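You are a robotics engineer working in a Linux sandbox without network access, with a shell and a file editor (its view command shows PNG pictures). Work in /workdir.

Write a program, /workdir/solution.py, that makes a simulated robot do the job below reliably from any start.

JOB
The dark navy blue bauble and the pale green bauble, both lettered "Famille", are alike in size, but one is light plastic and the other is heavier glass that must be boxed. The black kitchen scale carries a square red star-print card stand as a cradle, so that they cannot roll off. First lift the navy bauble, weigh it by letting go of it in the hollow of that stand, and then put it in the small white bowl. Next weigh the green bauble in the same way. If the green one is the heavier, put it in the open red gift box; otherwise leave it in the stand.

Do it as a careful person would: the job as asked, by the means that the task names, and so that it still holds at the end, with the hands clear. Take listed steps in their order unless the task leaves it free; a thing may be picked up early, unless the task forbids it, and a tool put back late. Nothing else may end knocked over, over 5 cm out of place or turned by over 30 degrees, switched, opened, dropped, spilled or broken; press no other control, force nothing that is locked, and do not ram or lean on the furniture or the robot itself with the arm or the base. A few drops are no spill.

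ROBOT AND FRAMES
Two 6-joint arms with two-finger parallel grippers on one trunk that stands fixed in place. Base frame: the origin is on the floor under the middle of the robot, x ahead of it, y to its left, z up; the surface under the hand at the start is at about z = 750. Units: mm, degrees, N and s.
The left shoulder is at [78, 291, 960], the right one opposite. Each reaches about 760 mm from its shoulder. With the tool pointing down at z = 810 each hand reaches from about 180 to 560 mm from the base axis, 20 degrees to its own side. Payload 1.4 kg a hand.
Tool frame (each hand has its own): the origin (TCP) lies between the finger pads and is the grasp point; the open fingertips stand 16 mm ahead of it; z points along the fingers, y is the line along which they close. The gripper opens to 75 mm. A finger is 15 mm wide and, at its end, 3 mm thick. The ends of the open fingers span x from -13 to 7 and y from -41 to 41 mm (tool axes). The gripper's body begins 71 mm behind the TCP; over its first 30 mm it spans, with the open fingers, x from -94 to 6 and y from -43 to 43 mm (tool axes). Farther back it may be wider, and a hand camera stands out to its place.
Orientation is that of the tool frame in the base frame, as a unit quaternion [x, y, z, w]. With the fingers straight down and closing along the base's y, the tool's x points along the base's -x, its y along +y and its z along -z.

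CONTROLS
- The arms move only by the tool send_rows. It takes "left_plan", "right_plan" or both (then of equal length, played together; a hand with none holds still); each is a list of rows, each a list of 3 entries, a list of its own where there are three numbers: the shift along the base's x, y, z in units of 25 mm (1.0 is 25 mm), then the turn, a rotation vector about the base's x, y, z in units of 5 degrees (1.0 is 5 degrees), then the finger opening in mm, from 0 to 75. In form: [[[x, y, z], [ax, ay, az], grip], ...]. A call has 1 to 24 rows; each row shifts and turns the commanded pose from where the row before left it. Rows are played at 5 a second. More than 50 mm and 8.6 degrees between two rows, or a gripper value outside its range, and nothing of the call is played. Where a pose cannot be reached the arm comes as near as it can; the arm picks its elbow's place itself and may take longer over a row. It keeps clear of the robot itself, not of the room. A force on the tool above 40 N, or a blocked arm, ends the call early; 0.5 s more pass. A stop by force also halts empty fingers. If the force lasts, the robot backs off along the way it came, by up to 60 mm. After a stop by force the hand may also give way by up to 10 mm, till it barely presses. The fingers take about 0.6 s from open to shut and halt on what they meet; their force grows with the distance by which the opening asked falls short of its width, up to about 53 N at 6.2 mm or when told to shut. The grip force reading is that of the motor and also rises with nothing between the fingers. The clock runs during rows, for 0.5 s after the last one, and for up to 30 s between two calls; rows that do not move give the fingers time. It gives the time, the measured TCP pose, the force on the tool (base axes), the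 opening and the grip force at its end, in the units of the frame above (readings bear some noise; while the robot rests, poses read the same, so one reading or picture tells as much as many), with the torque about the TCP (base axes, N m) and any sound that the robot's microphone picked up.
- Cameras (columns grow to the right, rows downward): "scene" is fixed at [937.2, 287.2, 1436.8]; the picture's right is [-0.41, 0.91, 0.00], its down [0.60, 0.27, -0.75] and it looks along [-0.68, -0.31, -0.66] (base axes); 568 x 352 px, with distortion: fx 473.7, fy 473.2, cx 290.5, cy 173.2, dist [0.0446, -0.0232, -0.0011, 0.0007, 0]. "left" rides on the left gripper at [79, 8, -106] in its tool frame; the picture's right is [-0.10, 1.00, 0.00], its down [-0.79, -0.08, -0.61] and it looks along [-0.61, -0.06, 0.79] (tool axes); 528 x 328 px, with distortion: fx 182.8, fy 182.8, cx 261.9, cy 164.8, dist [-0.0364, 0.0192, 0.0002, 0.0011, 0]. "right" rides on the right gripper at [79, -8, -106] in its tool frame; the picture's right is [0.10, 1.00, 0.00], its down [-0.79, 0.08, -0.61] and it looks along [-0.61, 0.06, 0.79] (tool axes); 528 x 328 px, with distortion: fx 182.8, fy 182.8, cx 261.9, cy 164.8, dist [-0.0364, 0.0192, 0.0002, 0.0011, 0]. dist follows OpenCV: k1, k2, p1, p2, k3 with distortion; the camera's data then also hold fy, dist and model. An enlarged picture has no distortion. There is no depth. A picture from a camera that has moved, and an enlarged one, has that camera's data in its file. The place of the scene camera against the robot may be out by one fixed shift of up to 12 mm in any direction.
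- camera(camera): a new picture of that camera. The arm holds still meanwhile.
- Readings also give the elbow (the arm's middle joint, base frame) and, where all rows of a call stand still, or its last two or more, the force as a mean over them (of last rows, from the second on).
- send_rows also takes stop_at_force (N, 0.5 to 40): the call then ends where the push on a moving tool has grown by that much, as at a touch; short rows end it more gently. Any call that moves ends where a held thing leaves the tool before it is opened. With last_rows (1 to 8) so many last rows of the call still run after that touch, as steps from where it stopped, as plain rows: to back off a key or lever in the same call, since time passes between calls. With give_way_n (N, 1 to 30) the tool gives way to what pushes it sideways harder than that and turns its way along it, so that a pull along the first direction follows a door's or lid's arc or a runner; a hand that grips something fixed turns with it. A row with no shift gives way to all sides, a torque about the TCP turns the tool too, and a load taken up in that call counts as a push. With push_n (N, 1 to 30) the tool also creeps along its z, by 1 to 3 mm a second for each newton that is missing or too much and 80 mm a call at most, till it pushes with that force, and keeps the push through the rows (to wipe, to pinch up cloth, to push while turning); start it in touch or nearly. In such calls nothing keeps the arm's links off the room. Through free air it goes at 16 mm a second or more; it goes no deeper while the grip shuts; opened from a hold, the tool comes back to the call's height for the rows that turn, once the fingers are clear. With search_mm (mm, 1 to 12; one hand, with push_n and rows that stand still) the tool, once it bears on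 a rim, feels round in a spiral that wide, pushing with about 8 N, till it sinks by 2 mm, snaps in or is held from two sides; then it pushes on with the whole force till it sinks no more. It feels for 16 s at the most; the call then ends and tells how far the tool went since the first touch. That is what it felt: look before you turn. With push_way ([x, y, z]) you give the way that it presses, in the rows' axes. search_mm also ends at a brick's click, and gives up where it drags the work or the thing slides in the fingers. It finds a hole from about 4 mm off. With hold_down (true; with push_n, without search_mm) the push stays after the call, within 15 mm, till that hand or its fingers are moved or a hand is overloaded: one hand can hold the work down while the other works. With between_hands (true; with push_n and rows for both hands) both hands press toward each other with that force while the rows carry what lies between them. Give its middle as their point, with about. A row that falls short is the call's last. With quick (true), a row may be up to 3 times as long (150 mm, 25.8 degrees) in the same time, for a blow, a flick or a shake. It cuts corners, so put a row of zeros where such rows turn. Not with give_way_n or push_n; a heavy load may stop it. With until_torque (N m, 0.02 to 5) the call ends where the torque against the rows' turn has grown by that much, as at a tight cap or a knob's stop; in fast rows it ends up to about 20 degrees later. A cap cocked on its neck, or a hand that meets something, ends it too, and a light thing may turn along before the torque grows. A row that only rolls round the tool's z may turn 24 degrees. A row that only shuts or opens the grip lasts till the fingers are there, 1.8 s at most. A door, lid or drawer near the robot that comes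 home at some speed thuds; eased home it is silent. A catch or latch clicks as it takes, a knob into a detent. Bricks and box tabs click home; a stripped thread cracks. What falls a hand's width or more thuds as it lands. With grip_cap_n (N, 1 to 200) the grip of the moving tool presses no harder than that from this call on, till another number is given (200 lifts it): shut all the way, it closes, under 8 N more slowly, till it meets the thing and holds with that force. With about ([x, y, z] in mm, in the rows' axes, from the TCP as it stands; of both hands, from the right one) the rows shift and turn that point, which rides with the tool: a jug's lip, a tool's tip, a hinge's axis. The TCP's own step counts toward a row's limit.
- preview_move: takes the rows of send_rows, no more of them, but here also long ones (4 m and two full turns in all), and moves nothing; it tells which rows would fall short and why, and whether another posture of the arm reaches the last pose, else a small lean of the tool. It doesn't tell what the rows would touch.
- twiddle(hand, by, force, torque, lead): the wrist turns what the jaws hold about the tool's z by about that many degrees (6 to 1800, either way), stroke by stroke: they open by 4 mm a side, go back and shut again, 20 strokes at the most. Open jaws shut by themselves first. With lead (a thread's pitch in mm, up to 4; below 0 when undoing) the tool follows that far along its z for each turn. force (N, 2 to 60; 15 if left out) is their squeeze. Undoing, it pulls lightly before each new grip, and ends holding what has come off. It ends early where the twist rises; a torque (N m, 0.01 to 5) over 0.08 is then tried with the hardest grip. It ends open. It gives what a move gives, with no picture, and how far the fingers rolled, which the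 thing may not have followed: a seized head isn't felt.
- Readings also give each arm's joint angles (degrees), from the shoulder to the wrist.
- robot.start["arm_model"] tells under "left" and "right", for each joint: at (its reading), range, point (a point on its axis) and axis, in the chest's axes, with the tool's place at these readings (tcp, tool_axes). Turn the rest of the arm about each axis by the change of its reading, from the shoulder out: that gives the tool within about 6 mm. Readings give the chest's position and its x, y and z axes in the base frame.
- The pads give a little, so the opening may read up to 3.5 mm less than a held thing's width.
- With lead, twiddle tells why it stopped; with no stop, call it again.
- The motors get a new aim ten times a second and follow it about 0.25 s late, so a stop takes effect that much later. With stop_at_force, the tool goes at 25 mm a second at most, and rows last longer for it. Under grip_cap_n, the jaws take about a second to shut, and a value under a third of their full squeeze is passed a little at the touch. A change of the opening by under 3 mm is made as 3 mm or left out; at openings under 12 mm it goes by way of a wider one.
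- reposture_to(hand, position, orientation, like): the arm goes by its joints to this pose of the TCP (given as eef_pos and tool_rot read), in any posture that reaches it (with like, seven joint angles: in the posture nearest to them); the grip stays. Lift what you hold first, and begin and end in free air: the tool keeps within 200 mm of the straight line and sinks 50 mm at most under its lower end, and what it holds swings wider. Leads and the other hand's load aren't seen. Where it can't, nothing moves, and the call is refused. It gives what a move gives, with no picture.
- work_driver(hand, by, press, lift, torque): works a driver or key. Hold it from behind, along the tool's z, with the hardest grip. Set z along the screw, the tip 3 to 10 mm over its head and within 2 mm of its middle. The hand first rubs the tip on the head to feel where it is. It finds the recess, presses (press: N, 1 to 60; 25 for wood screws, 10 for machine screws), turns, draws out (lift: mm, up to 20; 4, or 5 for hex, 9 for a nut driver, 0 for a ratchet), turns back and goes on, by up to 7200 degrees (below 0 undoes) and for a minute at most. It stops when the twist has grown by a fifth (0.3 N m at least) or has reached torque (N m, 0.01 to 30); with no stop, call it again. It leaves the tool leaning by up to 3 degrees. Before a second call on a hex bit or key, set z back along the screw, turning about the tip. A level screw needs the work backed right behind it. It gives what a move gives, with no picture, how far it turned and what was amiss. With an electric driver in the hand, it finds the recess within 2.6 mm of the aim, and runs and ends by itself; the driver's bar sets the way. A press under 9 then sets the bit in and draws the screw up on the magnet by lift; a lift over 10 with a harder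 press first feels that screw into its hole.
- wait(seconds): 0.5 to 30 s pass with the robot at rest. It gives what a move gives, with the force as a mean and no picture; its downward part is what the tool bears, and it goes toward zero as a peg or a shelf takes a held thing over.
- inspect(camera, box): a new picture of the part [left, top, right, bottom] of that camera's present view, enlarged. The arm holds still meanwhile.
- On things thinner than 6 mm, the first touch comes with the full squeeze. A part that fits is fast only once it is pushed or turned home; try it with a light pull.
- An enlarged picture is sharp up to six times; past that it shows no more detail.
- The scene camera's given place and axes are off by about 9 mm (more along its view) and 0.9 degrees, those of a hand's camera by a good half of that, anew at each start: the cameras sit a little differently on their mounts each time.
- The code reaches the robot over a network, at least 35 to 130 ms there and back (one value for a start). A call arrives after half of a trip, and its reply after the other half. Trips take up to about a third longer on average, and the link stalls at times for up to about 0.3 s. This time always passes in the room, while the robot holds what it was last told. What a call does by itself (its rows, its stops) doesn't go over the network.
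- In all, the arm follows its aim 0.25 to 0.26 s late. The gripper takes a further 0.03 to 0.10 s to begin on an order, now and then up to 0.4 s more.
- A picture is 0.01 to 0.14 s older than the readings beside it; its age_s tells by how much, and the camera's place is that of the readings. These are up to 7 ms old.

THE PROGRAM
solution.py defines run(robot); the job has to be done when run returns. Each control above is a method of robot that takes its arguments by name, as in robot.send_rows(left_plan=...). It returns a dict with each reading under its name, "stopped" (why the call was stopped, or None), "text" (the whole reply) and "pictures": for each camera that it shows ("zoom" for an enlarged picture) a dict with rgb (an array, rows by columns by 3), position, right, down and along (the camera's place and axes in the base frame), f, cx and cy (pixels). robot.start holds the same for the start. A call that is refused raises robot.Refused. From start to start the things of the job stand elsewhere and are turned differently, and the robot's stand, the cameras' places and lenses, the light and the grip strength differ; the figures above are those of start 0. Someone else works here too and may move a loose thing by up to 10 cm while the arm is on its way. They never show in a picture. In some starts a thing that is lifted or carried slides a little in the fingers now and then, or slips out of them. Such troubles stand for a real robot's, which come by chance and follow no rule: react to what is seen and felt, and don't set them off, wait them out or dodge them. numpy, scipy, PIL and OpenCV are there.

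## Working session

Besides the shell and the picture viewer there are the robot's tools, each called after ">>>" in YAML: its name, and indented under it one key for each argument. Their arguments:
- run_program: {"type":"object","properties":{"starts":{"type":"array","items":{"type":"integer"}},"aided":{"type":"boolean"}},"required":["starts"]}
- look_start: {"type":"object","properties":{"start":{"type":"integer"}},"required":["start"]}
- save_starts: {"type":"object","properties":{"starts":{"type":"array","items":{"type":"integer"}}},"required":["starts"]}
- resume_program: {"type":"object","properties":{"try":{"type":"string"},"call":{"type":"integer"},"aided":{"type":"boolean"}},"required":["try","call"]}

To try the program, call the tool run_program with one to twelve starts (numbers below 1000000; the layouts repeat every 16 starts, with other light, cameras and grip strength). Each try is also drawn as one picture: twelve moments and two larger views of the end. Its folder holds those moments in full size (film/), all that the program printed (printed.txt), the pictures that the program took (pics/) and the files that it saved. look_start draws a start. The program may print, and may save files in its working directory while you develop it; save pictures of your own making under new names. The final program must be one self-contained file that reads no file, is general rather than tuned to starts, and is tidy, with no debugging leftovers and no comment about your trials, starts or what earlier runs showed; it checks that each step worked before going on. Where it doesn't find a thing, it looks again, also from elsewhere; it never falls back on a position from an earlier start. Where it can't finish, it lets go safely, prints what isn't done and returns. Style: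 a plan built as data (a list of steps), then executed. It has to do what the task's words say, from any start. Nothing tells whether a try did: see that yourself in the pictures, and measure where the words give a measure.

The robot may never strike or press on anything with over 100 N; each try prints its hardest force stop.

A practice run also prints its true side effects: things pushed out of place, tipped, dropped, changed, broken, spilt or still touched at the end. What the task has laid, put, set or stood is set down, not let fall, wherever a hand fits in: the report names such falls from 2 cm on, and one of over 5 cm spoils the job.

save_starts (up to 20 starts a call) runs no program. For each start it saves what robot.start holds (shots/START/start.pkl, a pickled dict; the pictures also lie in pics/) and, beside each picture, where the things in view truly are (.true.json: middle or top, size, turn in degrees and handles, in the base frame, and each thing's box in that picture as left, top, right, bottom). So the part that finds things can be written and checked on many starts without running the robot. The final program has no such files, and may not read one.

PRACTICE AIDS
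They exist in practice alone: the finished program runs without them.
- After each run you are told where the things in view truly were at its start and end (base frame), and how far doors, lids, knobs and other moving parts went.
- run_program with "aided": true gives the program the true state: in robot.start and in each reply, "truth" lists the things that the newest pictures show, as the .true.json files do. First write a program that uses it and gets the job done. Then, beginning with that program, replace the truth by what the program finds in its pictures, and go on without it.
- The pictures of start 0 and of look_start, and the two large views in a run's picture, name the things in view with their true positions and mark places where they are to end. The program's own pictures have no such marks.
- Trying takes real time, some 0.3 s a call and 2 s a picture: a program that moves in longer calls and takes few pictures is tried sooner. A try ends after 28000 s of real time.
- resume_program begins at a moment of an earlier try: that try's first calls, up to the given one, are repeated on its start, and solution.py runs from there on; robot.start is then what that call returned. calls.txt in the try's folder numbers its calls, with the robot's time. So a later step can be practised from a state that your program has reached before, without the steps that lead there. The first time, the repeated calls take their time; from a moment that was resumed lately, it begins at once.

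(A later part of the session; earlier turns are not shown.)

>>> run_program:
  starts: [1,3,10,14]
  aided: true

```text
start 1: the program ran to its end; ended at 137 s after 201 calls; force stops 0; side effects: none; picture: runs/005_start1/film.png
truly, at the start (base frame, mm): bauble middle [491.0, -47.0, 814.0], turned -27.0 degrees; red star-print card stand top [331.0, 81.0, 785.0], turned -93.0 degrees; bead bowl top [299.0, 285.0, 754.0], turned -68.0 degrees; bauble middle [592.0, -45.0, 801.0], turned -32.0 degrees; gift box top [340.0, -109.0, 754.0], turned 86.0 degrees; bauble cap middle [393.0, -579.0, 830.0], turned -56.0 degrees; bauble middle [379.0, -572.0, 797.0], turned -56.0 degrees; star-print card stand middle [331.0, 81.0, 781.0], turned -90.0 degrees; bauble cap middle [499.0, -531.0, 831.0], turned -60.0 degrees; speckled card stand middle [389.0, -560.0, 761.0], turned -89.0 degrees; acrylic disc middle [350.0, -456.0, 751.0], turned -70.0 degrees; eighteen euro price card middle [285.0, -548.0, 753.0], turned -86.0 degrees; weighing bowl middle [299.0, 285.0, 774.0], turned -68.0 degrees; kitchen scale middle [313.0, 80.0, 761.0], turned -90.0 degrees; bauble middle [491.0, -515.0, 797.0], turned -60.0 degrees; bauble cap middle [392.0, -695.0, 831.0], turned -64.0 degrees
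truly, at the end (base frame, mm): bauble middle [308.0, 285.0, 785.0], turned -48.0 degrees; red star-print card stand top [325.0, 91.0, 784.0], turned -93.0 degrees; bead bowl top [299.0, 285.0, 754.0], turned -68.0 degrees; bauble middle [336.0, -102.0, 782.0], turned -59.0 degrees; gift box top [330.0, -120.0, 754.0], turned 89.0 degrees; bauble cap middle [334.0, 307.0, 799.0], turned -48.0 degrees; weighing bowl middle [299.0, 285.0, 774.0], turned -68.0 degrees; christmas disc price card middle [327.0, -234.0, 787.0], turned -72.0 degrees; acrylic disc middle [317.0, -353.0, 751.0], turned -60.0 degrees; wooden peg middle [213.0, -413.0, 746.0], turned -90.0 degrees; acrylic disc middle [394.0, -287.0, 751.0], turned -52.0 degrees; acrylic disc middle [350.0, -456.0, 751.0], turned -70.0 degrees; acrylic disc middle [419.0, -391.0, 751.0], turned -62.0 degrees; bauble middle [504.0, -303.0, 789.0], turned -36.0 degrees; gift box middle [330.0, -120.0, 786.0], turned 89.0 degrees; star-print card stand middle [325.0, 90.0, 781.0], turned -90.0 degrees
truly, parts that move: kitchen scale tare button slides from 0 (shut) to 2 (open) mm: -0 at the start, -0 to -0 on the way, -0 at the end
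pick right navy [491. -47. 814.] 10
   at navy [0.5 0.5 4.7] 75.0
  grip 0 59.0 9.9 None
   shut navy [-1.8  1.6  1.2] 59.0
   lifted navy [-1.9  1.4  1.7] 59.0
place right navy stand [331.  81. 819.] 20 0
   at stand [-0.9  0.1  1.6] 59.0
  ball before (array([331.,  81., 822.]), -23.0)
  grip 65 65.0 0.0 None
  ball after (array([332.,  86., 816.]), -23.0)
  grip 75 75.0 0.1 None
  ball after (array([332.,  86., 816.]), -19.0)
pick left navy [332.  86. 816.] 10
   at navy [-0.  -0.4  3.8] 75.0
  grip 0 59.0 11.9 None
   shut navy [-0.5  6.   3.6] 59.0
   lifted navy [1.2 6.5 3.7] 59.0
place left navy bowl [299. 285. 794.] 20 0
   at bowl [ 1.3 -1.1  4.6] 59.0
  ball before (array([298., 284., 793.]), -54.0)
  grip 65 65.0 0.0 None
  ball after (array([308., 285., 785.]), -48.0)
  grip 75 75.0 0.0 None
  ball after (array([308., 285., 785.]), -48.0)
pick right green [592. -45. 801.] 28
   at green [ 0.6 -0.2  3.9] 75.0
  grip 0 59.0 11.3 None
   shut green [1.4 0.6 4.8] 59.0
   lifted green [1.9 2.1 4.4] 59.0
place right green stand [326.  90. 819.] 20 0
   at stand [1.3 0.2 4.2] 59.0
  ball before (array([326.,  89., 819.]), -11.0)
  grip 65 65.0 0.1 None
  ball after (array([327.,  93., 813.]), -4.0)
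  grip 75 75.0 0.0 None
  ball after (array([327.,  93., 813.]), -4.0)
pick right green [327.  93. 813.] 20
   at green [-0.8 -0.2  2.6] 75.0
  grip 0 58.9 11.1 None
   shut green [-1.4  2.4  2.8] 58.9
   lifted green [-1.3  1.5  2. ] 58.9
place right green box [ 340. -109.  798.] 20 -38.29957410265499
   at box [-3.6  1.1  1. ] 58.9
  ball before (array([ 343., -109.,  801.]), -61.0)
  grip 65 63.9 0.1 None
  ball after (array([ 350., -109.,  788.]), -61.0)
  grip 75 74.9 0.1 None
  ball after (array([ 336., -102.,  782.]), -59.0)

start 3: the program crashed; ended at 152 s after 184 calls; force stops 0; side effects: fur bauble was dragged, not carried; picture: runs/005_start3/film.png
truly, at the start (base frame, mm): bauble middle [441.0, -47.0, 814.0], turned -27.0 degrees; red star-print card stand top [281.0, 81.0, 785.0], turned -93.0 degrees; bead bowl top [310.0, 233.0, 754.0], turned 5.0 degrees; bauble middle [542.0, -45.0, 801.0], turned -32.0 degrees; gift box top [245.0, -85.0, 754.0], turned -67.0 degrees; gift box middle [245.0, -85.0, 786.0], turned -67.0 degrees; bauble cap middle [464.0, 101.0, 795.0], turned -25.0 degrees; weighing bowl middle [310.0, 233.0, 774.0], turned 5.0 degrees; christmas disc price card middle [277.0, -234.0, 787.0], turned -72.0 degrees; star-print card stand middle [281.0, 81.0, 781.0], turned -90.0 degrees; bauble middle [449.0, 70.0, 786.0], turned -25.0 degrees; bauble cap middle [457.0, -15.0, 823.0], turned -27.0 degrees; kitchen scale middle [263.0, 80.0, 761.0], turned -90.0 degrees; bauble middle [470.0, -153.0, 787.0], turned -32.0 degrees; bauble cap middle [473.0, -193.0, 797.0], turned -33.0 degrees; bauble cap middle [488.0, -123.0, 794.0], turned -32.0 degrees
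truly, at the end (base frame, mm): bauble middle [307.0, 238.0, 784.0], turned -66.0 degrees; red star-print card stand top [278.0, 87.0, 784.0], turned -93.0 degrees; bead bowl top [310.0, 233.0, 754.0], turned 5.0 degrees; bauble middle [562.0, -14.0, 805.0], turned -25.0 degrees; gift box top [245.0, -85.0, 754.0], turned -67.0 degrees; kitchen scale tare button middle [177.0, 26.0, 774.0], slid to -0.0 (shut 0.0, open 2.0); bauble cap middle [341.0, 253.0, 789.0], turned -66.0 degrees; kitchen scale middle [263.0, 80.0, 761.0], turned -90.0 degrees; gift box middle [245.0, -85.0, 786.0], turned -67.0 degrees; star-print card stand middle [278.0, 87.0, 781.0], turned -90.0 degrees; weighing bowl middle [310.0, 233.0, 774.0], turned 5.0 degrees; christmas disc price card middle [277.0, -234.0, 787.0], turned -72.0 degrees; bauble cap middle [464.0, 101.0, 795.0], turned -25.0 degrees; bauble middle [449.0, 70.0, 786.0], turned -25.0 degrees; small yarn tree middle [645.0, 461.0, 998.0], turned -90.0 degrees; wooden sledge middle [628.0, 471.0, 820.0], turned -34.0 degrees
truly, parts that move: kitchen scale tare button slides from 0 (shut) to 2 (open) mm: -0 at the start, -0 to -0 on the way, -0 at the end
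all before (array([279.,  83., 821.]), -24.0)
  grip 65 65.0 0.0 None
  ball after (array([282.,  85., 815.]), -26.0)
  grip 75 74.8 0.1 None
  ball after (array([282.,  85., 815.]), -26.0)
pick left navy [282.  85. 815.] 10
   at navy [ 0.2 -0.   4.7] 75.1
  grip 0 58.9 10.7 None
   shut navy [0.8 3.9 2.9] 58.9
   lifted navy [1.7 3.4 3.2] 58.9
place left navy bowl [310. 233. 794.] 20 0
   at bowl [3.9 2.8 0.5] 58.9
  ball before (array([307., 237., 796.]), -67.0)
  grip 65 65.0 0.1 None
  ball after (array([307., 238., 784.]), -66.0)
  grip 75 75.1 0.0 None
  ball after (array([307., 238., 784.]), -66.0)
pick right green [245. -85. 754.] 10
   at green [-34.9 -12.2  11.5] 75.1
  grip 0 21.5 0.1 stopped in row 1 (right hand): the held thing left the tool; the commanded pose is now the measured one
   shut green [-52.1   2.   15.9] 21.5
   lifted green [-223.3  247.2  205. ] 0.0
place right green stand [278.  87. 819.] 20 0
   at stand [-122.7   55.    83.6] 0.0
  ball before (array([245., -85., 754.]), -67.0)
  grip 65 64.7 0.1 None
  ball after (array([245., -85., 754.]), -67.0)
  grip 75 74.5 0.0 None
  ball after (array([245., -85., 754.]), -67.0)
pick right green [245. -85. 754.] 20
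   at green [-251.4 -136.6  142.2] 74.5
  grip 0 0.0 33.8 None
   shut green [-252.  -135.9  141.7] 0.0
Traceback (most recent call last):
  File "solution.py", line 24, in run
    try: main(robot)
         ~~~~^^^^^^^
  File "solution.py", line 112, in main
    pick('right','green',0,20); place('right','green','box',798,0,20); park('right'); survey(['navy','green'])
    ~~~~^^^^^^^^^^^^^^^^^^^^^^
  File "solution.py", line 80, in pick
    go(h,c-90*R[:,2],R,12); shot(h,'lifted '+n)
    ~~^^^^^^^^^^^^^^^^^^^^
  File "solution.py", line 42, in go
    r=call('send_rows',**{h+'_plan':rows},**k); cmd[h]=[p,R]
  File "solution.py", line 33, in call
    r=getattr(robot,name)(**k); LOG.append((name,tag,k,{a:b for a,b in r.items() if not(tag=='truth' and a=='pictures')},{a:b for a,b in S['r'].items() if a!='pictures'}))
Refused: row 1 steps farther than a row can; nothing moved

start 10: the program ran to its end; ended at 141 s after 210 calls; force stops 0; side effects: none; picture: runs/005_start10/film.png
truly, at the start (base frame, mm): bauble middle [491.0, -46.0, 814.0], turned -27.0 degrees; red star-print card stand top [331.0, 81.0, 785.0], turned -93.0 degrees; bead bowl top [365.0, 238.0, 754.0], turned -8.0 degrees; bauble middle [592.0, -45.0, 801.0], turned -32.0 degrees; star-print card stand middle [331.0, 81.0, 781.0], turned -90.0 degrees; weighing bowl middle [365.0, 238.0, 774.0], turned -8.0 degrees; kitchen scale middle [313.0, 80.0, 761.0], turned -90.0 degrees; bauble cap middle [514.0, 101.0, 795.0], turned -25.0 degrees; bauble middle [499.0, 70.0, 786.0], turned -25.0 degrees; bauble cap middle [393.0, -579.0, 830.0], turned -56.0 degrees; kitchen scale tare button middle [227.0, 26.0, 774.0], slid to -0.0 (shut 0.0, open 2.0); bauble middle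 [379.0, -572.0, 797.0], turned -56.0 degrees; acrylic disc middle [350.0, -456.0, 751.0], turned -70.0 degrees; wooden peg middle [213.0, -413.0, 746.0], turned -90.0 degrees; eighteen euro price card middle [285.0, -548.0, 753.0], turned -86.0 degrees; bauble cap middle [507.0, -15.0, 823.0], turned -27.0 degrees
truly, at the end (base frame, mm): bauble middle [371.0, 236.0, 785.0], turned -91.0 degrees; red star-print card stand top [308.0, 92.0, 784.0], turned -94.0 degrees; bead bowl top [365.0, 238.0, 754.0], turned -8.0 degrees; bauble middle [316.0, -75.0, 784.0], turned -54.0 degrees; gift box top [318.0, -87.0, 754.0], turned 25.0 degrees; christmas disc price card middle [327.0, -234.0, 787.0], turned -72.0 degrees; acrylic disc middle [317.0, -353.0, 751.0], turned -60.0 degrees; bauble cap middle [405.0, 233.0, 798.0], turned -91.0 degrees; weighing bowl middle [365.0, 238.0, 774.0], turned -8.0 degrees; wooden peg middle [213.0, -413.0, 746.0], turned -90.0 degrees; acrylic disc middle [394.0, -287.0, 751.0], turned -52.0 degrees; acrylic disc middle [350.0, -456.0, 751.0], turned -70.0 degrees; acrylic disc middle [419.0, -391.0, 751.0], turned -62.0 degrees; bauble middle [504.0, -303.0, 789.0], turned -36.0 degrees; bauble middle [503.0, -223.0, 790.0], turned -33.0 degrees; star-print card stand middle [308.0, 92.0, 781.0], turned -91.0 degrees
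truly, parts that move: kitchen scale tare button slides from 0 (shut) to 2 (open) mm: -0 at the start, -0 to -0 on the way, -0 at the end
pick right navy [491. -46. 814.] 10
   at navy [ 0.2 -0.   4. ] 74.9
  grip 0 57.7 15.3 None
   shut navy [5.3 6.3 1.5] 57.7
   lifted navy [4.6 5.2 2.2] 57.7
place right navy stand [331.  81. 819.] 20 0
   at stand [ 2.9 10.8  1.5] 57.7
  ball before (array([320.,  84., 820.]), -29.0)
  grip 65 64.7 0.0 None
  ball after (array([327.,  89., 819.]), -46.0)
  grip 75 74.9 0.1 None
  ball after (array([329.,  82., 815.]), -54.0)
pick left navy [329.  82. 815.] 10
   at navy [-0.3 -0.2  4.2] 74.9
  grip 0 58.9 11.6 None
   shut navy [ 0.2 -0.7  4.3] 58.9
   lifted navy [ 1.3 -1.4  4.9] 58.9
place left navy bowl [365. 238. 794.] 20 0
   at bowl [-1.2 -0.5  1.6] 58.9
  ball before (array([366., 237., 797.]), -91.0)
  grip 65 65.1 0.0 None
  ball after (array([371., 236., 785.]), -91.0)
  grip 75 74.9 0.1 None
  ball after (array([371., 236., 785.]), -91.0)
pick right green [592. -45. 801.] 28
   at green [ 0.4 -0.5  3.8] 74.9
  grip 0 58.9 12.4 None
   shut green [1.2 4.9 4.5] 58.9
   lifted green [-0.7  5.4  6.1] 58.9
place right green stand [325.  80. 819.] 20 0
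   at stand [-4.  12.   8.6] 58.9
  ball before (array([319.,  92., 816.]), -7.0)
  grip 65 65.1 0.1 None
  ball after (array([320.,  88., 816.]), -12.0)
  grip 75 74.9 0.1 None
  ball after (array([320.,  88., 816.]), -12.0)
pick right green [320.  88. 816.] 20
   at green [-1.1  5.5  4.3] 74.9
  grip 0 57.7 16.6 None
   shut green [ 3.3 11.9  4.7] 57.7
   lifted green [ 2.2 11.8  5.2] 57.7
place right green box [318. -87. 798.] 20 -13.54244651489541
   at box [7.8 9.9 0.3] 57.7
  ball before (array([306., -83., 800.]), -37.0)
  grip 65 64.7 0.1 None
  ball after (array([316., -75., 784.]), -54.0)
  grip 75 74.9 0.0 None
  ball after (array([316., -75., 784.]), -54.0)

start 14: the program crashed; ended at 160 s after 223 calls; force stops 0; side effects: fur bauble broken; fur bauble/cap was pushed out of place; picture: runs/005_start14/film.png
truly, at the start (base frame, mm): bauble middle [541.0, 3.0, 814.0], turned -27.0 degrees; red star-print card stand top [381.0, 131.0, 785.0], turned -93.0 degrees; bead bowl top [344.0, 315.0, 754.0], turned -136.0 degrees; bauble middle [642.0, 5.0, 801.0], turned -32.0 degrees; gift box top [332.0, -63.0, 754.0], turned 79.0 degrees; bauble cap middle [443.0, -529.0, 830.0], turned -56.0 degrees; bauble middle [429.0, -522.0, 797.0], turned -56.0 degrees; star-print card stand middle [381.0, 131.0, 781.0], turned -90.0 degrees; kitchen scale middle [363.0, 130.0, 761.0], turned -90.0 degrees; eighteen euro price card middle [335.0, -498.0, 753.0], turned -86.0 degrees; speckled card stand middle [439.0, -510.0, 761.0], turned -89.0 degrees; acrylic disc middle [400.0, -406.0, 751.0], turned -70.0 degrees; kitchen scale tare button middle [277.0, 76.0, 774.0], slid to -0.0 (shut 0.0, open 2.0); weighing bowl middle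 [344.0, 315.0, 774.0], turned -136.0 degrees; bauble cap middle [549.0, -481.0, 831.0], turned -60.0 degrees; bauble cap middle [442.0, -645.0, 831.0], turned -64.0 degrees
truly, at the end (base frame, mm): bauble middle [350.0, 320.0, 785.0], turned -55.0 degrees; red star-print card stand top [381.0, 133.0, 784.0], turned -90.0 degrees; bead bowl top [344.0, 315.0, 754.0], turned -136.0 degrees; bauble middle [7046.0, -16949.0, -60000.0], turned 12.0 degrees; gift box top [332.0, -63.0, 754.0], turned 79.0 degrees; bauble cap middle [379.0, 338.0, 799.0], turned -55.0 degrees; weighing bowl middle [344.0, 315.0, 774.0], turned -136.0 degrees; bauble cap middle [303.0, 237.0, 759.0], turned -169.0 degrees; christmas disc price card middle [377.0, -184.0, 787.0], turned -72.0 degrees; acrylic disc middle [367.0, -303.0, 751.0], turned -60.0 degrees; wooden peg middle [263.0, -363.0, 746.0], turned -90.0 degrees; star-print card stand middle [381.0, 133.0, 780.0], turned -87.0 degrees; kitchen scale middle [363.0, 130.0, 761.0], turned -90.0 degrees; acrylic disc middle [444.0, -237.0, 751.0], turned -52.0 degrees; acrylic disc middle [400.0, -406.0, 751.0], turned -70.0 degrees; acrylic disc middle [469.0, -341.0, 751.0], turned -62.0 degrees
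truly, parts that move: kitchen scale tare button slides from 0 (shut) to 2 (open) mm: -0 at the start, -0 to -0 on the way, -0 at the end
0.2 -2.9  5.4] 58.9
  ball before (array([383., 130., 817.]), -16.0)
  grip 65 64.7 0.1 None
  ball after (array([381., 132., 815.]), -13.0)
  grip 75 74.9 0.0 None
  ball after (array([381., 132., 815.]), -14.0)
pick right green [381. 132. 815.] 20
   at green [ 8.2 -0.2 12. ] 74.9
  grip 0 58.9 16.1 None
   shut green [ 7.5 -1.6 12.5] 58.9
   lifted green [ 6.7 -2.4 13. ] 58.9
place right green box [372. 140. 798.] 20 22.340106921557663
STOP stopped in row 1 (right hand): the held thing left the tool; the commanded pose is now the measured one
   at box [-124.5   80.8   99.3] 28.9
  ball before (array([  7046., -16949., -60000.]), 12.0)
  grip 65 64.4 0.0 None
  ball after (array([  7046., -16949., -60000.]), 12.0)
  grip 75 74.9 0.1 None
  ball after (array([  7046., -16949., -60000.]), 12.0)
Traceback (most recent call last):
  File "solution.py", line 24, in run
    try: main(robot)
         ~~~~^^^^^^^
  File "solution.py", line 112, in main
    pick('right','green',0,20); place('right','green','box',798,0,20); park('right'); survey(['navy','green'])
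                                                                                      ~~~~~~^^^^^^^^^^^^^^^^^^
  File "solution.py", line 107, in survey
    zoom('scene',st['pictures']['scene'],np.array(t.get('centre',t.get('top')))+[0,0,0 if n in('navy','green') else 35],45 if n in('navy','green') else 55,'survey '+n)
    ~~~~^^^^^^^^^^^^^^^^^^^^^^^^^^^^^^^^^^^^^^^^^^^^^^^^^^^^^^^^^^^^^^^^^^^^^^^^^^^^^^^^^^^^^^^^^^^^^^^^^^^^^^^^^^^^^^^^^^^^^^^^^^^^^^^^^^^^^^^^^^^^^^^^^^^^^^^^^^^^^^^
  File "solution.py", line 102, in zoom
    call('inspect',tag,camera=cam,box=[int(max(0,u-half)),int(max(0,v-half)),int(min(W,u+half)),int(min(H,v+half))])
    ~~~~^^^^^^^^^^^^^^^^^^^^^^^^^^^^^^^^^^^^^^^^^^^^^^^^^^^^^^^^^^^^^^^^^^^^^^^^^^^^^^^^^^^^^^^^^^^^^^^^^^^^^^^^^^^^
  File "solution.py", line 33, in call
    r=getattr(robot,name)(**k); LOG.append((name,tag,k,{a:b for a,b in r.items() if not(tag=='truth' and a=='pictures')},{a:b for a,b in S['r'].items() if a!='pictures'}))
Refused: 685 is not a number from 0 to 352
```

```bash
cd /workdir; cat > dev/trace.py <<'E'
import sys,pickle,numpy as np
np.set_printoptions(precision=0,suppress=True,linewidth=220)
L=pickle.load(open(sys.argv[1]+'/log.pkl','rb'));a,b=int(sys.argv[2]),int(sys.argv[3])
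for i,(name,tag,k,r,prev) in enumerate(L):
    if a<=i<b:
        if name=='send_rows':
            h='left' if 'left_plan' in k else 'right'
            print(i,h,r['time_s'],r[h+'_eef_pos'],r[h+'_force'],r[h+'_finger_gap'],r[h+'_finger_force'],r['stopped'] or '',[l for l in r['text'].split('\n') if 'sound' in l or 'heard' in l])
        elif name=='camera':
            t=r['truth'];t=t['things'] if isinstance(t,dict) else t
            print(i,tag,[(x['name'][:8],x.get('centre',x.get('top'))) for x in t[:5]])
E
python3 dev/trace.py runs/005_start14 190 222 | cut -c1-260; python3 dev/trace.py runs/005_start3 100 135 | cut -c1-260
```

```text
190 lifted green [('bauble', [350.0, 320.0, 785.0]), ('red star', [379.0, 122.0, 785.0]), ('bead bow', [344.0, 315.0, 754.0]), ('bauble', [364.0, 104.0, 879.0]), ('bauble c', [372.0, 140.0, 874.0])]
192 truth [('bauble', [350.0, 320.0, 785.0]), ('red star', [379.0, 122.0, 785.0]), ('bead bow', [344.0, 315.0, 754.0]), ('bauble', [364.0, 104.0, 879.0]), ('bauble c', [372.0, 140.0, 874.0])]
193 right 134.8 [373.2, 137.7, 889.9] [-5.7, -9.6, -2.4] 58.9 16.6  []
194 far box [('bauble', [350.0, 320.0, 785.0]), ('red star', [379.0, 122.0, 785.0]), ('bead bow', [344.0, 315.0, 754.0]), ('bauble', [377.0, 135.0, 876.0]), ('bauble c', [372.0, 171.0, 869.0])]
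195 right 135.9 [370.6, 136.5, 841.0] [2.0, 2.7, 1.8] 58.9 17.4  []
196 right 136.7 [371.5, 138.1, 848.1] [-3.1, -5.3, -2.2] 58.9 17.1  []
197 right 137.5 [372.0, 139.4, 849.4] [-7.8, -12.8, -1.6] 58.9 17.1  []
198 right 138.2 [372.2, 139.7, 849.9] [-1.7, -4.0, 0.1] 58.9 17.0  []
199 right 139.0 [371.4, 140.0, 846.4] [0.6, 1.4, 1.1] 58.9 16.9  []
200 near box [('bauble', [350.0, 320.0, 785.0]), ('red star', [379.0, 122.0, 785.0]), ('bead bow', [344.0, 315.0, 754.0]), ('bauble', [375.0, 136.0, 832.0]), ('bauble c', [370.0, 172.0, 825.0])]
202 right 141.0 [374.3, 143.7, 826.0] [3.6, 4.9, 10.3] 58.9 16.7  []
203 right 141.8 [382.3, 153.0, 824.4] [-1.2, -0.1, 11.2] 58.9 16.9  []
204 right 142.8 [382.5, 151.9, 822.1] [-0.2, 1.3, 15.5] 59.3 17.7  []
205 right 144.3 [379.3, 153.0, 811.6] [-0.3, -1.4, 1.5] 39.8 0.0 stopped in row 1 (right hand): the held thing left the tool; the commanded pose is now the measured one ['heard: crash, thud']
206 right 145.2 [377.8, 150.0, 810.8] [1.1, 1.0, 0.9] 28.9 14.2  []
207 right 146.0 [375.6, 145.6, 810.1] [4.6, 7.8, 3.5] 28.9 13.5  []
208 right 146.8 [375.0, 144.8, 808.8] [2.8, 5.0, 3.9] 28.9 12.4  []
209 at box [('bauble', [350.0, 320.0, 785.0]), ('red star', [388.0, 136.0, 781.0]), ('bead bow', [344.0, 315.0, 754.0]), ('bauble', [7046.0, -16949.0, -60000.0]), ('star-pri', [388.0, 136.0, 777.0])]
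211 truth [('bauble', [350.0, 320.0, 785.0]), ('red star', [388.0, 136.0, 781.0]), ('bead bow', [344.0, 315.0, 754.0]), ('bauble', [7046.0, -16949.0, -60000.0]), ('star-pri', [388.0, 136.0, 777.0])]
212 right 148.6 [383.9, 142.8, 813.1] [3.7, 2.8, 4.2] 64.4 0.0  []
213 truth [('bauble', [350.0, 320.0, 785.0]), ('red star', [386.0, 137.0, 781.0]), ('bead bow', [344.0, 315.0, 754.0]), ('bauble', [7046.0, -16949.0, -60000.0]), ('star-pri', [386.0, 137.0, 777.0])]
214 right 152.7 [403.3, 177.3, 931.6] [-1.8, -2.7, -0.4] 64.7 0.0  []
215 right 154.1 [403.6, 177.4, 930.7] [-3.5, -5.0, -2.1] 74.9 0.1  []
216 right 155.3 [395.7, 165.0, 962.9] [2.1, 1.0, -0.2] 74.9 0.0  []
217 left box [('bauble', [350.0, 320.0, 785.0]), ('red star', [381.0, 133.0, 784.0]), ('bead bow', [344.0, 315.0, 754.0]), ('bauble', [7046.0, -16949.0, -60000.0]), ('star-pri', [381.0, 133.0, 780.0])]
218 truth [('bauble', [350.0, 320.0, 785.0]), ('red star', [381.0, 133.0, 784.0]), ('bead bow', [344.0, 315.0, 754.0]), ('bauble', [7046.0, -16949.0, -60000.0]), ('star-pri', [381.0, 133.0, 780.0])]
219 right 159.8 [308.8, -291.3, 1032.4] [-3.2, 0.8, -4.4] 74.9 0.1  []
220 survey [('bauble', [350.0, 320.0, 785.0]), ('red star', [381.0, 133.0, 784.0]), ('bead bow', [344.0, 315.0, 754.0]), ('bauble', [7046.0, -16949.0, -60000.0]), ('bauble c', [379.0, 338.0, 799.0])]
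100 truth [('bauble', [307.0, 238.0, 784.0]), ('red star', [278.0, 87.0, 784.0]), ('bead bow', [310.0, 233.0, 754.0]), ('bauble', [542.0, -45.0, 801.0]), ('gift box', [245.0, -85.0, 754.0])]
101 right 75.1 [517.7, -54.2, 868.8] [-0.4, -0.2, 1.1] 74.8 0.1  []
102 right 76.0 [517.5, -55.8, 867.0] [-1.2, 0.3, 0.6] 74.8 0.0  []
103 right 76.8 [517.4, -56.1, 862.8] [-3.1, -2.1, 0.8] 74.8 0.0  []
104 right 77.6 [517.4, -56.1, 862.8] [-3.5, -1.5, 0.4] 74.8 0.1  []
105 right 78.4 [518.5, -56.3, 862.4] [-4.1, -1.1, 1.1] 74.8 0.0  []
106 right 79.2 [519.0, -56.1, 862.3] [-3.3, -0.8, -0.1] 74.8 0.1  []
107 right 80.0 [519.5, -57.2, 862.3] [-1.6, -0.6, 0.3] 74.8 0.1  []
108 near green [('bauble', [307.0, 238.0, 784.0]), ('red star', [278.0, 87.0, 784.0]), ('bead bow', [310.0, 233.0, 754.0]), ('bauble', [542.0, -45.0, 801.0]), ('gift box', [245.0, -85.0, 754.0])]
110 right 82.9 [432.2, -69.2, 825.3] [4.4, 2.5, -0.8] 74.8 0.1  []
111 right 84.5 [528.0, -47.1, 822.1] [1.0, -0.8, 1.6] 74.8 0.1  []
112 right 85.3 [528.2, -48.4, 816.6] [-2.5, -3.0, 1.6] 75.1 0.3  []
113 right 86.1 [529.2, -48.6, 814.9] [-2.3, -1.4, 1.6] 75.1 0.2  []
114 right 86.9 [530.2, -48.2, 813.6] [-1.4, -0.6, 0.6] 75.1 0.4  []
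115 right 87.7 [530.9, -47.6, 811.3] [-1.3, -0.3, 0.8] 75.1 0.7  []
116 right 88.6 [531.5, -47.7, 810.3] [-1.5, -0.7, 1.0] 75.1 0.1  []
117 at green [('bauble', [307.0, 238.0, 784.0]), ('red star', [278.0, 87.0, 784.0]), ('bead bow', [310.0, 233.0, 754.0]), ('bauble', [561.0, -23.0, 806.0]), ('gift box', [245.0, -85.0, 754.0])]
119 right 92.7 [534.8, -60.6, 812.5] [0.3, -0.4, 0.2] 21.5 0.1 stopped in row 1 (right hand): the held thing left the tool; the commanded pose is now the measured one []
120 shut green [('bauble', [307.0, 238.0, 784.0]), ('red star', [278.0, 87.0, 784.0]), ('bead bow', [310.0, 233.0, 754.0]), ('bauble', [562.0, -14.0, 805.0]), ('gift box', [245.0, -85.0, 754.0])]
122 right 97.5 [373.5, -102.4, 964.8] [5.0, 2.4, 1.5] 0.0 44.2  []
123 lifted green [('bauble', [307.0, 238.0, 784.0]), ('red star', [278.0, 87.0, 784.0]), ('bauble', [562.0, -14.0, 805.0]), ('gift box', [245.0, -85.0, 754.0]), ('bauble c', [488.0, -123.0, 794.0])]
125 truth [('bauble', [307.0, 238.0, 784.0]), ('red star', [278.0, 87.0, 784.0]), ('bauble', [562.0, -14.0, 805.0]), ('gift box', [245.0, -85.0, 754.0]), ('bauble c', [488.0, -123.0, 794.0])]
126 right 100.9 [115.6, 35.3, 963.6] [0.1, -3.7, -1.4] 0.0 44.1  []
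127 far stand [('bauble', [307.0, 238.0, 784.0]), ('red star', [278.0, 87.0, 784.0]), ('bauble', [562.0, -14.0, 805.0]), ('gift box', [245.0, -85.0, 754.0]), ('kitchen ', [177.0, 26.0, 774.0])]
128 right 102.0 [115.8, 40.4, 926.9] [0.9, 2.6, 3.1] 0.0 44.2  []
129 right 104.0 [260.9, 77.3, 851.8] [-1.8, -1.6, 0.2] 0.0 44.6  []
130 right 104.8 [275.9, 86.8, 849.4] [-5.0, -7.4, 1.1] 0.0 44.2  []
131 right 105.7 [277.0, 86.1, 848.3] [-2.9, -3.3, -0.1] 0.0 44.5  []
132 near stand [('bauble', [307.0, 238.0, 784.0]), ('red star', [278.0, 87.0, 784.0]), ('bauble', [562.0, -14.0, 805.0]), ('gift box', [245.0, -85.0, 754.0]), ('star-pri', [278.0, 87.0, 781.0])]
134 right 110.9 [118.2, 40.6, 893.5] [2.3, 4.4, -1.3] 0.0 44.1  []
```

View /workdir/runs/005_start3/film.png

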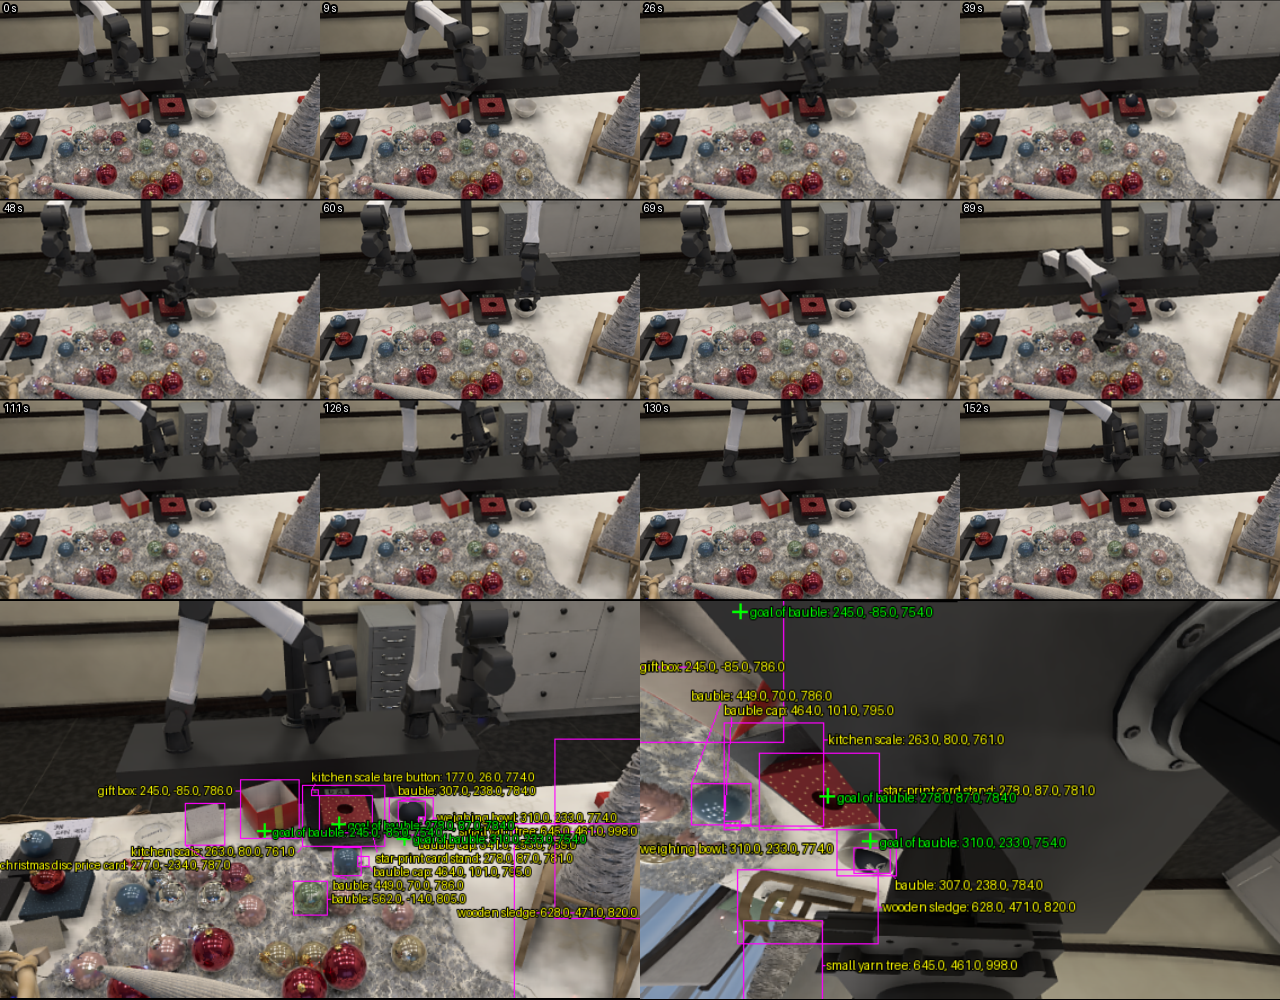

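```bash
cd /workdir
cat > dev/common.py <<'E'
import pickle,json,glob,numpy as np,cv2
from PIL import Image
np.set_printoptions(precision=1,suppress=True,linewidth=200)
def proj(p,P):
    d=np.atleast_2d(P)-p['position'];z=d@p['along'];x=d@p['right']/z;y=d@p['down']/z
    if 'dist' in p:
        k=p['dist'];r2=x*x+y*y;s=1+k[0]*r2+k[1]*r2*r2
        x,y=x*s+2*k[2]*x*y+k[3]*(r2+2*x*x),y*s+k[2]*(r2+2*y*y)+2*k[3]*x*y
    return np.c_[p['cx']+p['f']*x,p['cy']+p.get('fy',p['f'])*y]
def name_truth(T):
    o={}
    for t in T[:5]:
        n=t['name']
        if n=='bauble':
            if 'navy' not in o and not o: o['navy']=np.array(t['centre'])
            elif 'green' not in o and 'box' not in o: o['green']=np.array(t['centre'])
        elif 'top' in t:
            o[{'r':'stand','b':'bowl','g':'box'}[n[0]]]=np.r_[t['top'],t['yaw']]
        else: break
    return o
def shot(i):
    d=pickle.load(open(f'/workdir/shots/{i}/start.pkl','rb'))
    return d,json.load(open(f'/workdir/shots/{i}/pics/000_scene.true.json'))['things']
def tile(ims,cols,out='/workdir/dev/m1.png'):
    H=max(i.shape[0] for i in ims)+2;W=max(i.shape[1] for i in ims)+2
    ims=[np.pad(i,((0,H-i.shape[0]),(0,W-i.shape[1]),(0,0))) for i in ims]
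    while len(ims)%cols: ims.append(np.zeros_like(ims[0]))
    Image.fromarray(np.vstack([np.hstack(ims[i:i+cols]) for i in range(0,len(ims),cols)])).save(out)
E
cat > dev/col.py <<'E'
from common import *
for i in range(20):
    d,T=shot(i);p=d['pictures']['scene'];im=p['rgb'].astype(float)
    l=im.sum(2);w=np.median(im[l>np.percentile(l,85)],0)
    s=f'{i} white {w} '
    for t in T[:4]:
        if t['name']=='bauble':
            b=t['box'];u=(b[0]+b[2])/2;v=(b[1]+b[3])/2;r=(b[2]-b[0])/2*.75
            yy,xx=np.mgrid[:352,:568];m=np.hypot(xx-u,yy-v)<r
            c=np.median(im[m],0)/w
            s+=f' | {np.median(im[m],0)} L {c.mean():.2f} r/g {np.log(c[0]/c[1]):.2f} b/g {np.log(c[2]/c[1]):.2f} off {proj(p,t["centre"])[0]-[u,v]}'
    print(s)
E
cd dev; python3 col.py; cd ..; python3 - <<'E'
import sys; sys.path.insert(0,'dev')
from common import *
ims=[]
for run in ['005_start1','005_start10','005_start14']:
    L=pickle.load(open(f'runs/{run}/log.pkl','rb'))
    for name,tag,k,r,prev in L:
        if name=='inspect' and (tag.startswith('survey') or tag.startswith('display')) and len([1 for x in ims if x[0]==run])<8:
            im=cv2.resize(r['pictures']['zoom']['rgb'],(400,248),interpolation=cv2.INTER_AREA);cv2.putText(im,run+tag,(3,13),0,0.45,(255,255,0),1)
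            ims.append((run,im))
tile([x[1] for x in ims],4)
E
```

```text
0 white [211. 205. 192.]  | [35. 37. 44.] L 0.19 r/g -0.08 b/g 0.24 off [-0.9 -8.1] | [111. 121.  96.] L 0.54 r/g -0.12 b/g -0.17 off [-2.5 -6.7]
1 white [206. 192. 171.]  | [27. 27. 32.] L 0.15 r/g -0.07 b/g 0.29 off [-2.   8.5] | [ 97. 103.  79.] L 0.49 r/g -0.13 b/g -0.15 off [-1.9  8.2]
2 white [199. 199. 186.]  | [30. 34. 40.] L 0.18 r/g -0.13 b/g 0.23 off [-7.6  3.3] | [ 94. 108.  85.] L 0.49 r/g -0.14 b/g -0.17 off [-8.5  3.6]
3 white [203. 197. 189.]  | [26.  28.5 36. ] L 0.15 r/g -0.12 b/g 0.28 off [-3.2 13. ] | [ 89. 100.  80.] L 0.46 r/g -0.15 b/g -0.18 off [-2.8 14.9]
4 white [194. 184. 170.]  | [30. 32. 37.] L 0.18 r/g -0.12 b/g 0.22 off [ 6.6 -0.7] | [ 93. 102.  78.] L 0.50 r/g -0.15 b/g -0.19 off [ 7.3 -0. ]
5 white [218. 207. 189.]  | [34. 35. 39.] L 0.18 r/g -0.08 b/g 0.20 off [ 8.6 -5.3] | [102.5 111.   83. ] L 0.48 r/g -0.13 b/g -0.20 off [10.  -5.8]
6 white [178. 170. 158.]  | [25. 27. 32.] L 0.17 r/g -0.12 b/g 0.24 off [-8.7  6.3] | [83. 91. 69.] L 0.48 r/g -0.14 b/g -0.20 off [-8.5  8.3]
7 white [223. 211. 192.]  | [33. 35. 39.] L 0.17 r/g -0.11 b/g 0.20 off [ 4.9 -1.4] | [106.  114.   86.5] L 0.49 r/g -0.13 b/g -0.18 off [ 4.7 -0.1]
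8 white [217. 209. 196.]  | [35. 37. 43.] L 0.19 r/g -0.09 b/g 0.21 off [3.3 1.9] | [113. 124.  98.] L 0.54 r/g -0.13 b/g -0.17 off [3.  1.8]
9 white [193. 191. 182.]  | [28. 30. 37.] L 0.17 r/g -0.08 b/g 0.26 off [4.9 0.3] | [ 89. 101.  80.] L 0.48 r/g -0.14 b/g -0.18 off [ 5.2 -0.1]
10 white [198. 191. 176.]  | [29.  30.5 36. ] L 0.17 r/g -0.09 b/g 0.25 off [ 5.5 -3.5] | [ 94. 104.  82.] L 0.50 r/g -0.14 b/g -0.16 off [ 5.  -3.2]
11 white [208. 202. 189.]  | [33. 36. 41.] L 0.18 r/g -0.12 b/g 0.20 off [-6.8  0.9] | [103. 115.  89.] L 0.51 r/g -0.14 b/g -0.19 off [-6.1  2.1]
12 white [210. 200. 191.]  | [29. 31. 37.] L 0.16 r/g -0.12 b/g 0.22 off [ 0.9 -3. ] | [101. 109.  88.] L 0.50 r/g -0.13 b/g -0.17 off [ 0.5 -3.6]
13 white [208. 198. 183.]  | [32. 34. 39.] L 0.18 r/g -0.11 b/g 0.22 off [-0.2 -7. ] | [104. 113.  88.] L 0.52 r/g -0.13 b/g -0.17 off [-1.2 -7.4]
14 white [228. 219. 198.]  | [35.5 38.  44. ] L 0.18 r/g -0.11 b/g 0.25 off [0.1 4.8] | [107. 117.  92.] L 0.49 r/g -0.13 b/g -0.14 off [0.7 5.3]
15 white [217. 206. 191.]  | [35. 37. 43.] L 0.19 r/g -0.11 b/g 0.23 off [ 4.8 -1.4] | [102.  109.5  85. ] L 0.48 r/g -0.12 b/g -0.18 off [ 4.4 -0.8]
16 white [215. 209. 195.]  | [32.5 35.  40. ] L 0.17 r/g -0.10 b/g 0.20 off [ 6.6 -2.9] | [103. 113.  88.] L 0.49 r/g -0.12 b/g -0.18 off [ 7.9 -3. ]
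17 white [217. 211. 190.]  | [34. 36. 41.] L 0.18 r/g -0.09 b/g 0.23 off [-2.6 -0.1] | [101. 111.  82.] L 0.47 r/g -0.12 b/g -0.20 off [-1.8 -0.9]
18 white [196. 187. 172.]  | [33. 35. 40.] L 0.20 r/g -0.11 b/g 0.22 off [ 1.1 -8.9] | [107. 114.  90.] L 0.56 r/g -0.11 b/g -0.15 off [ 1.2 -9.6]
19 white [215. 210. 197.]  | [32. 35. 42.] L 0.18 r/g -0.11 b/g 0.25 off [ 8.4 -1.5] | [101. 113.  89.] L 0.49 r/g -0.14 b/g -0.17 off [ 8.4 -1. ]
```

View /workdir/dev/m1.png

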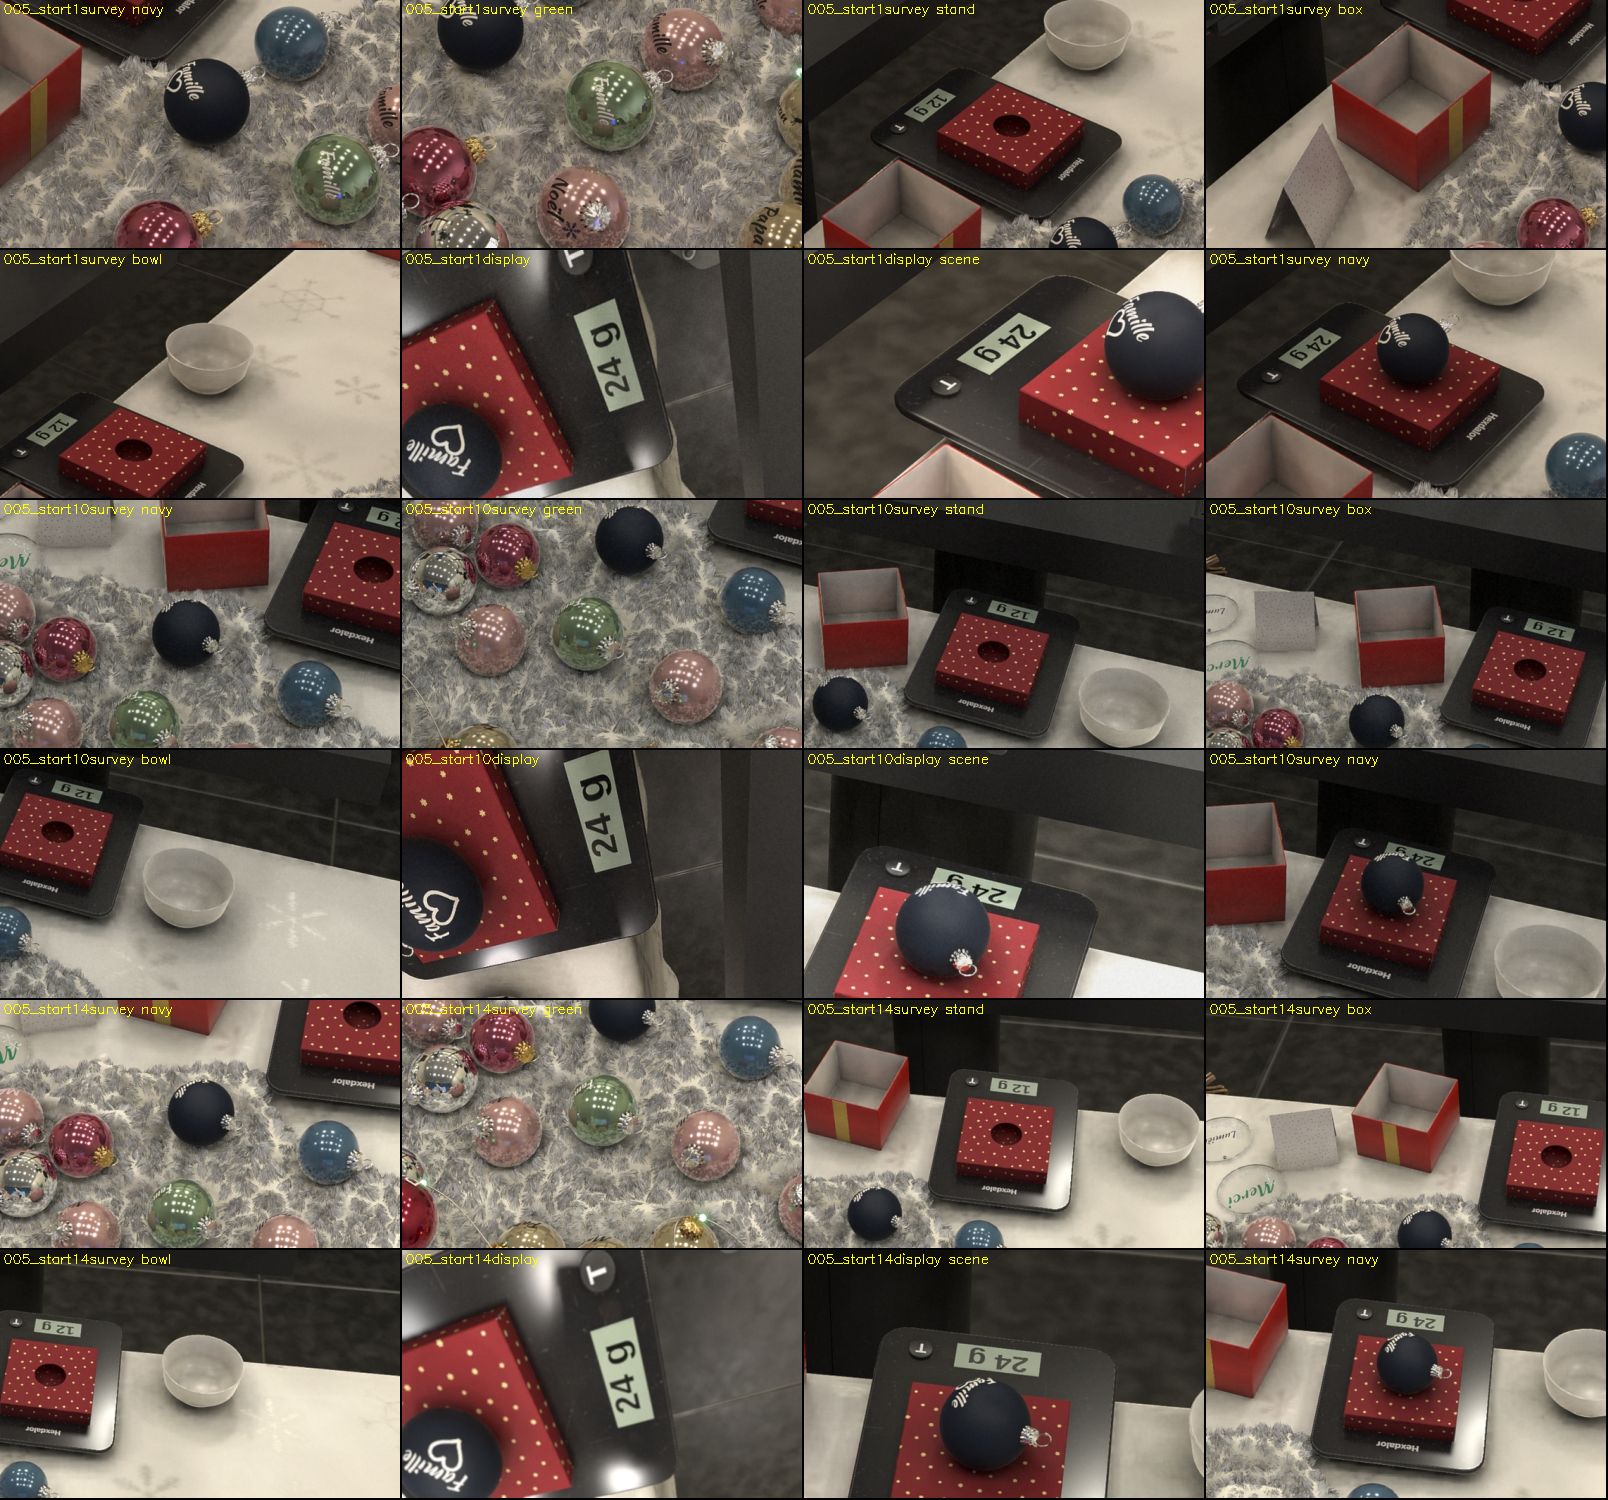

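```bash
cd /workdir; python3 - <<'E'
import sys; sys.path.insert(0,'dev')
from common import *
ims=[]
for run in ['005_start1','005_start10','005_start14']:
    L=pickle.load(open(f'runs/{run}/log.pkl','rb'))
    for name,tag,k,r,prev in L:
        if name=='inspect' and tag in('near green','at green'):
            im=r['pictures']['zoom']['rgb'][:,90:440].copy();cv2.putText(im,run+tag,(3,13),0,0.45,(255,255,0),1)
            ims.append(cv2.resize(im,None,fx=1.15,fy=1.15,interpolation=cv2.INTER_CUBIC))
tile(ims,4)
E
```

```text
(no output)
```

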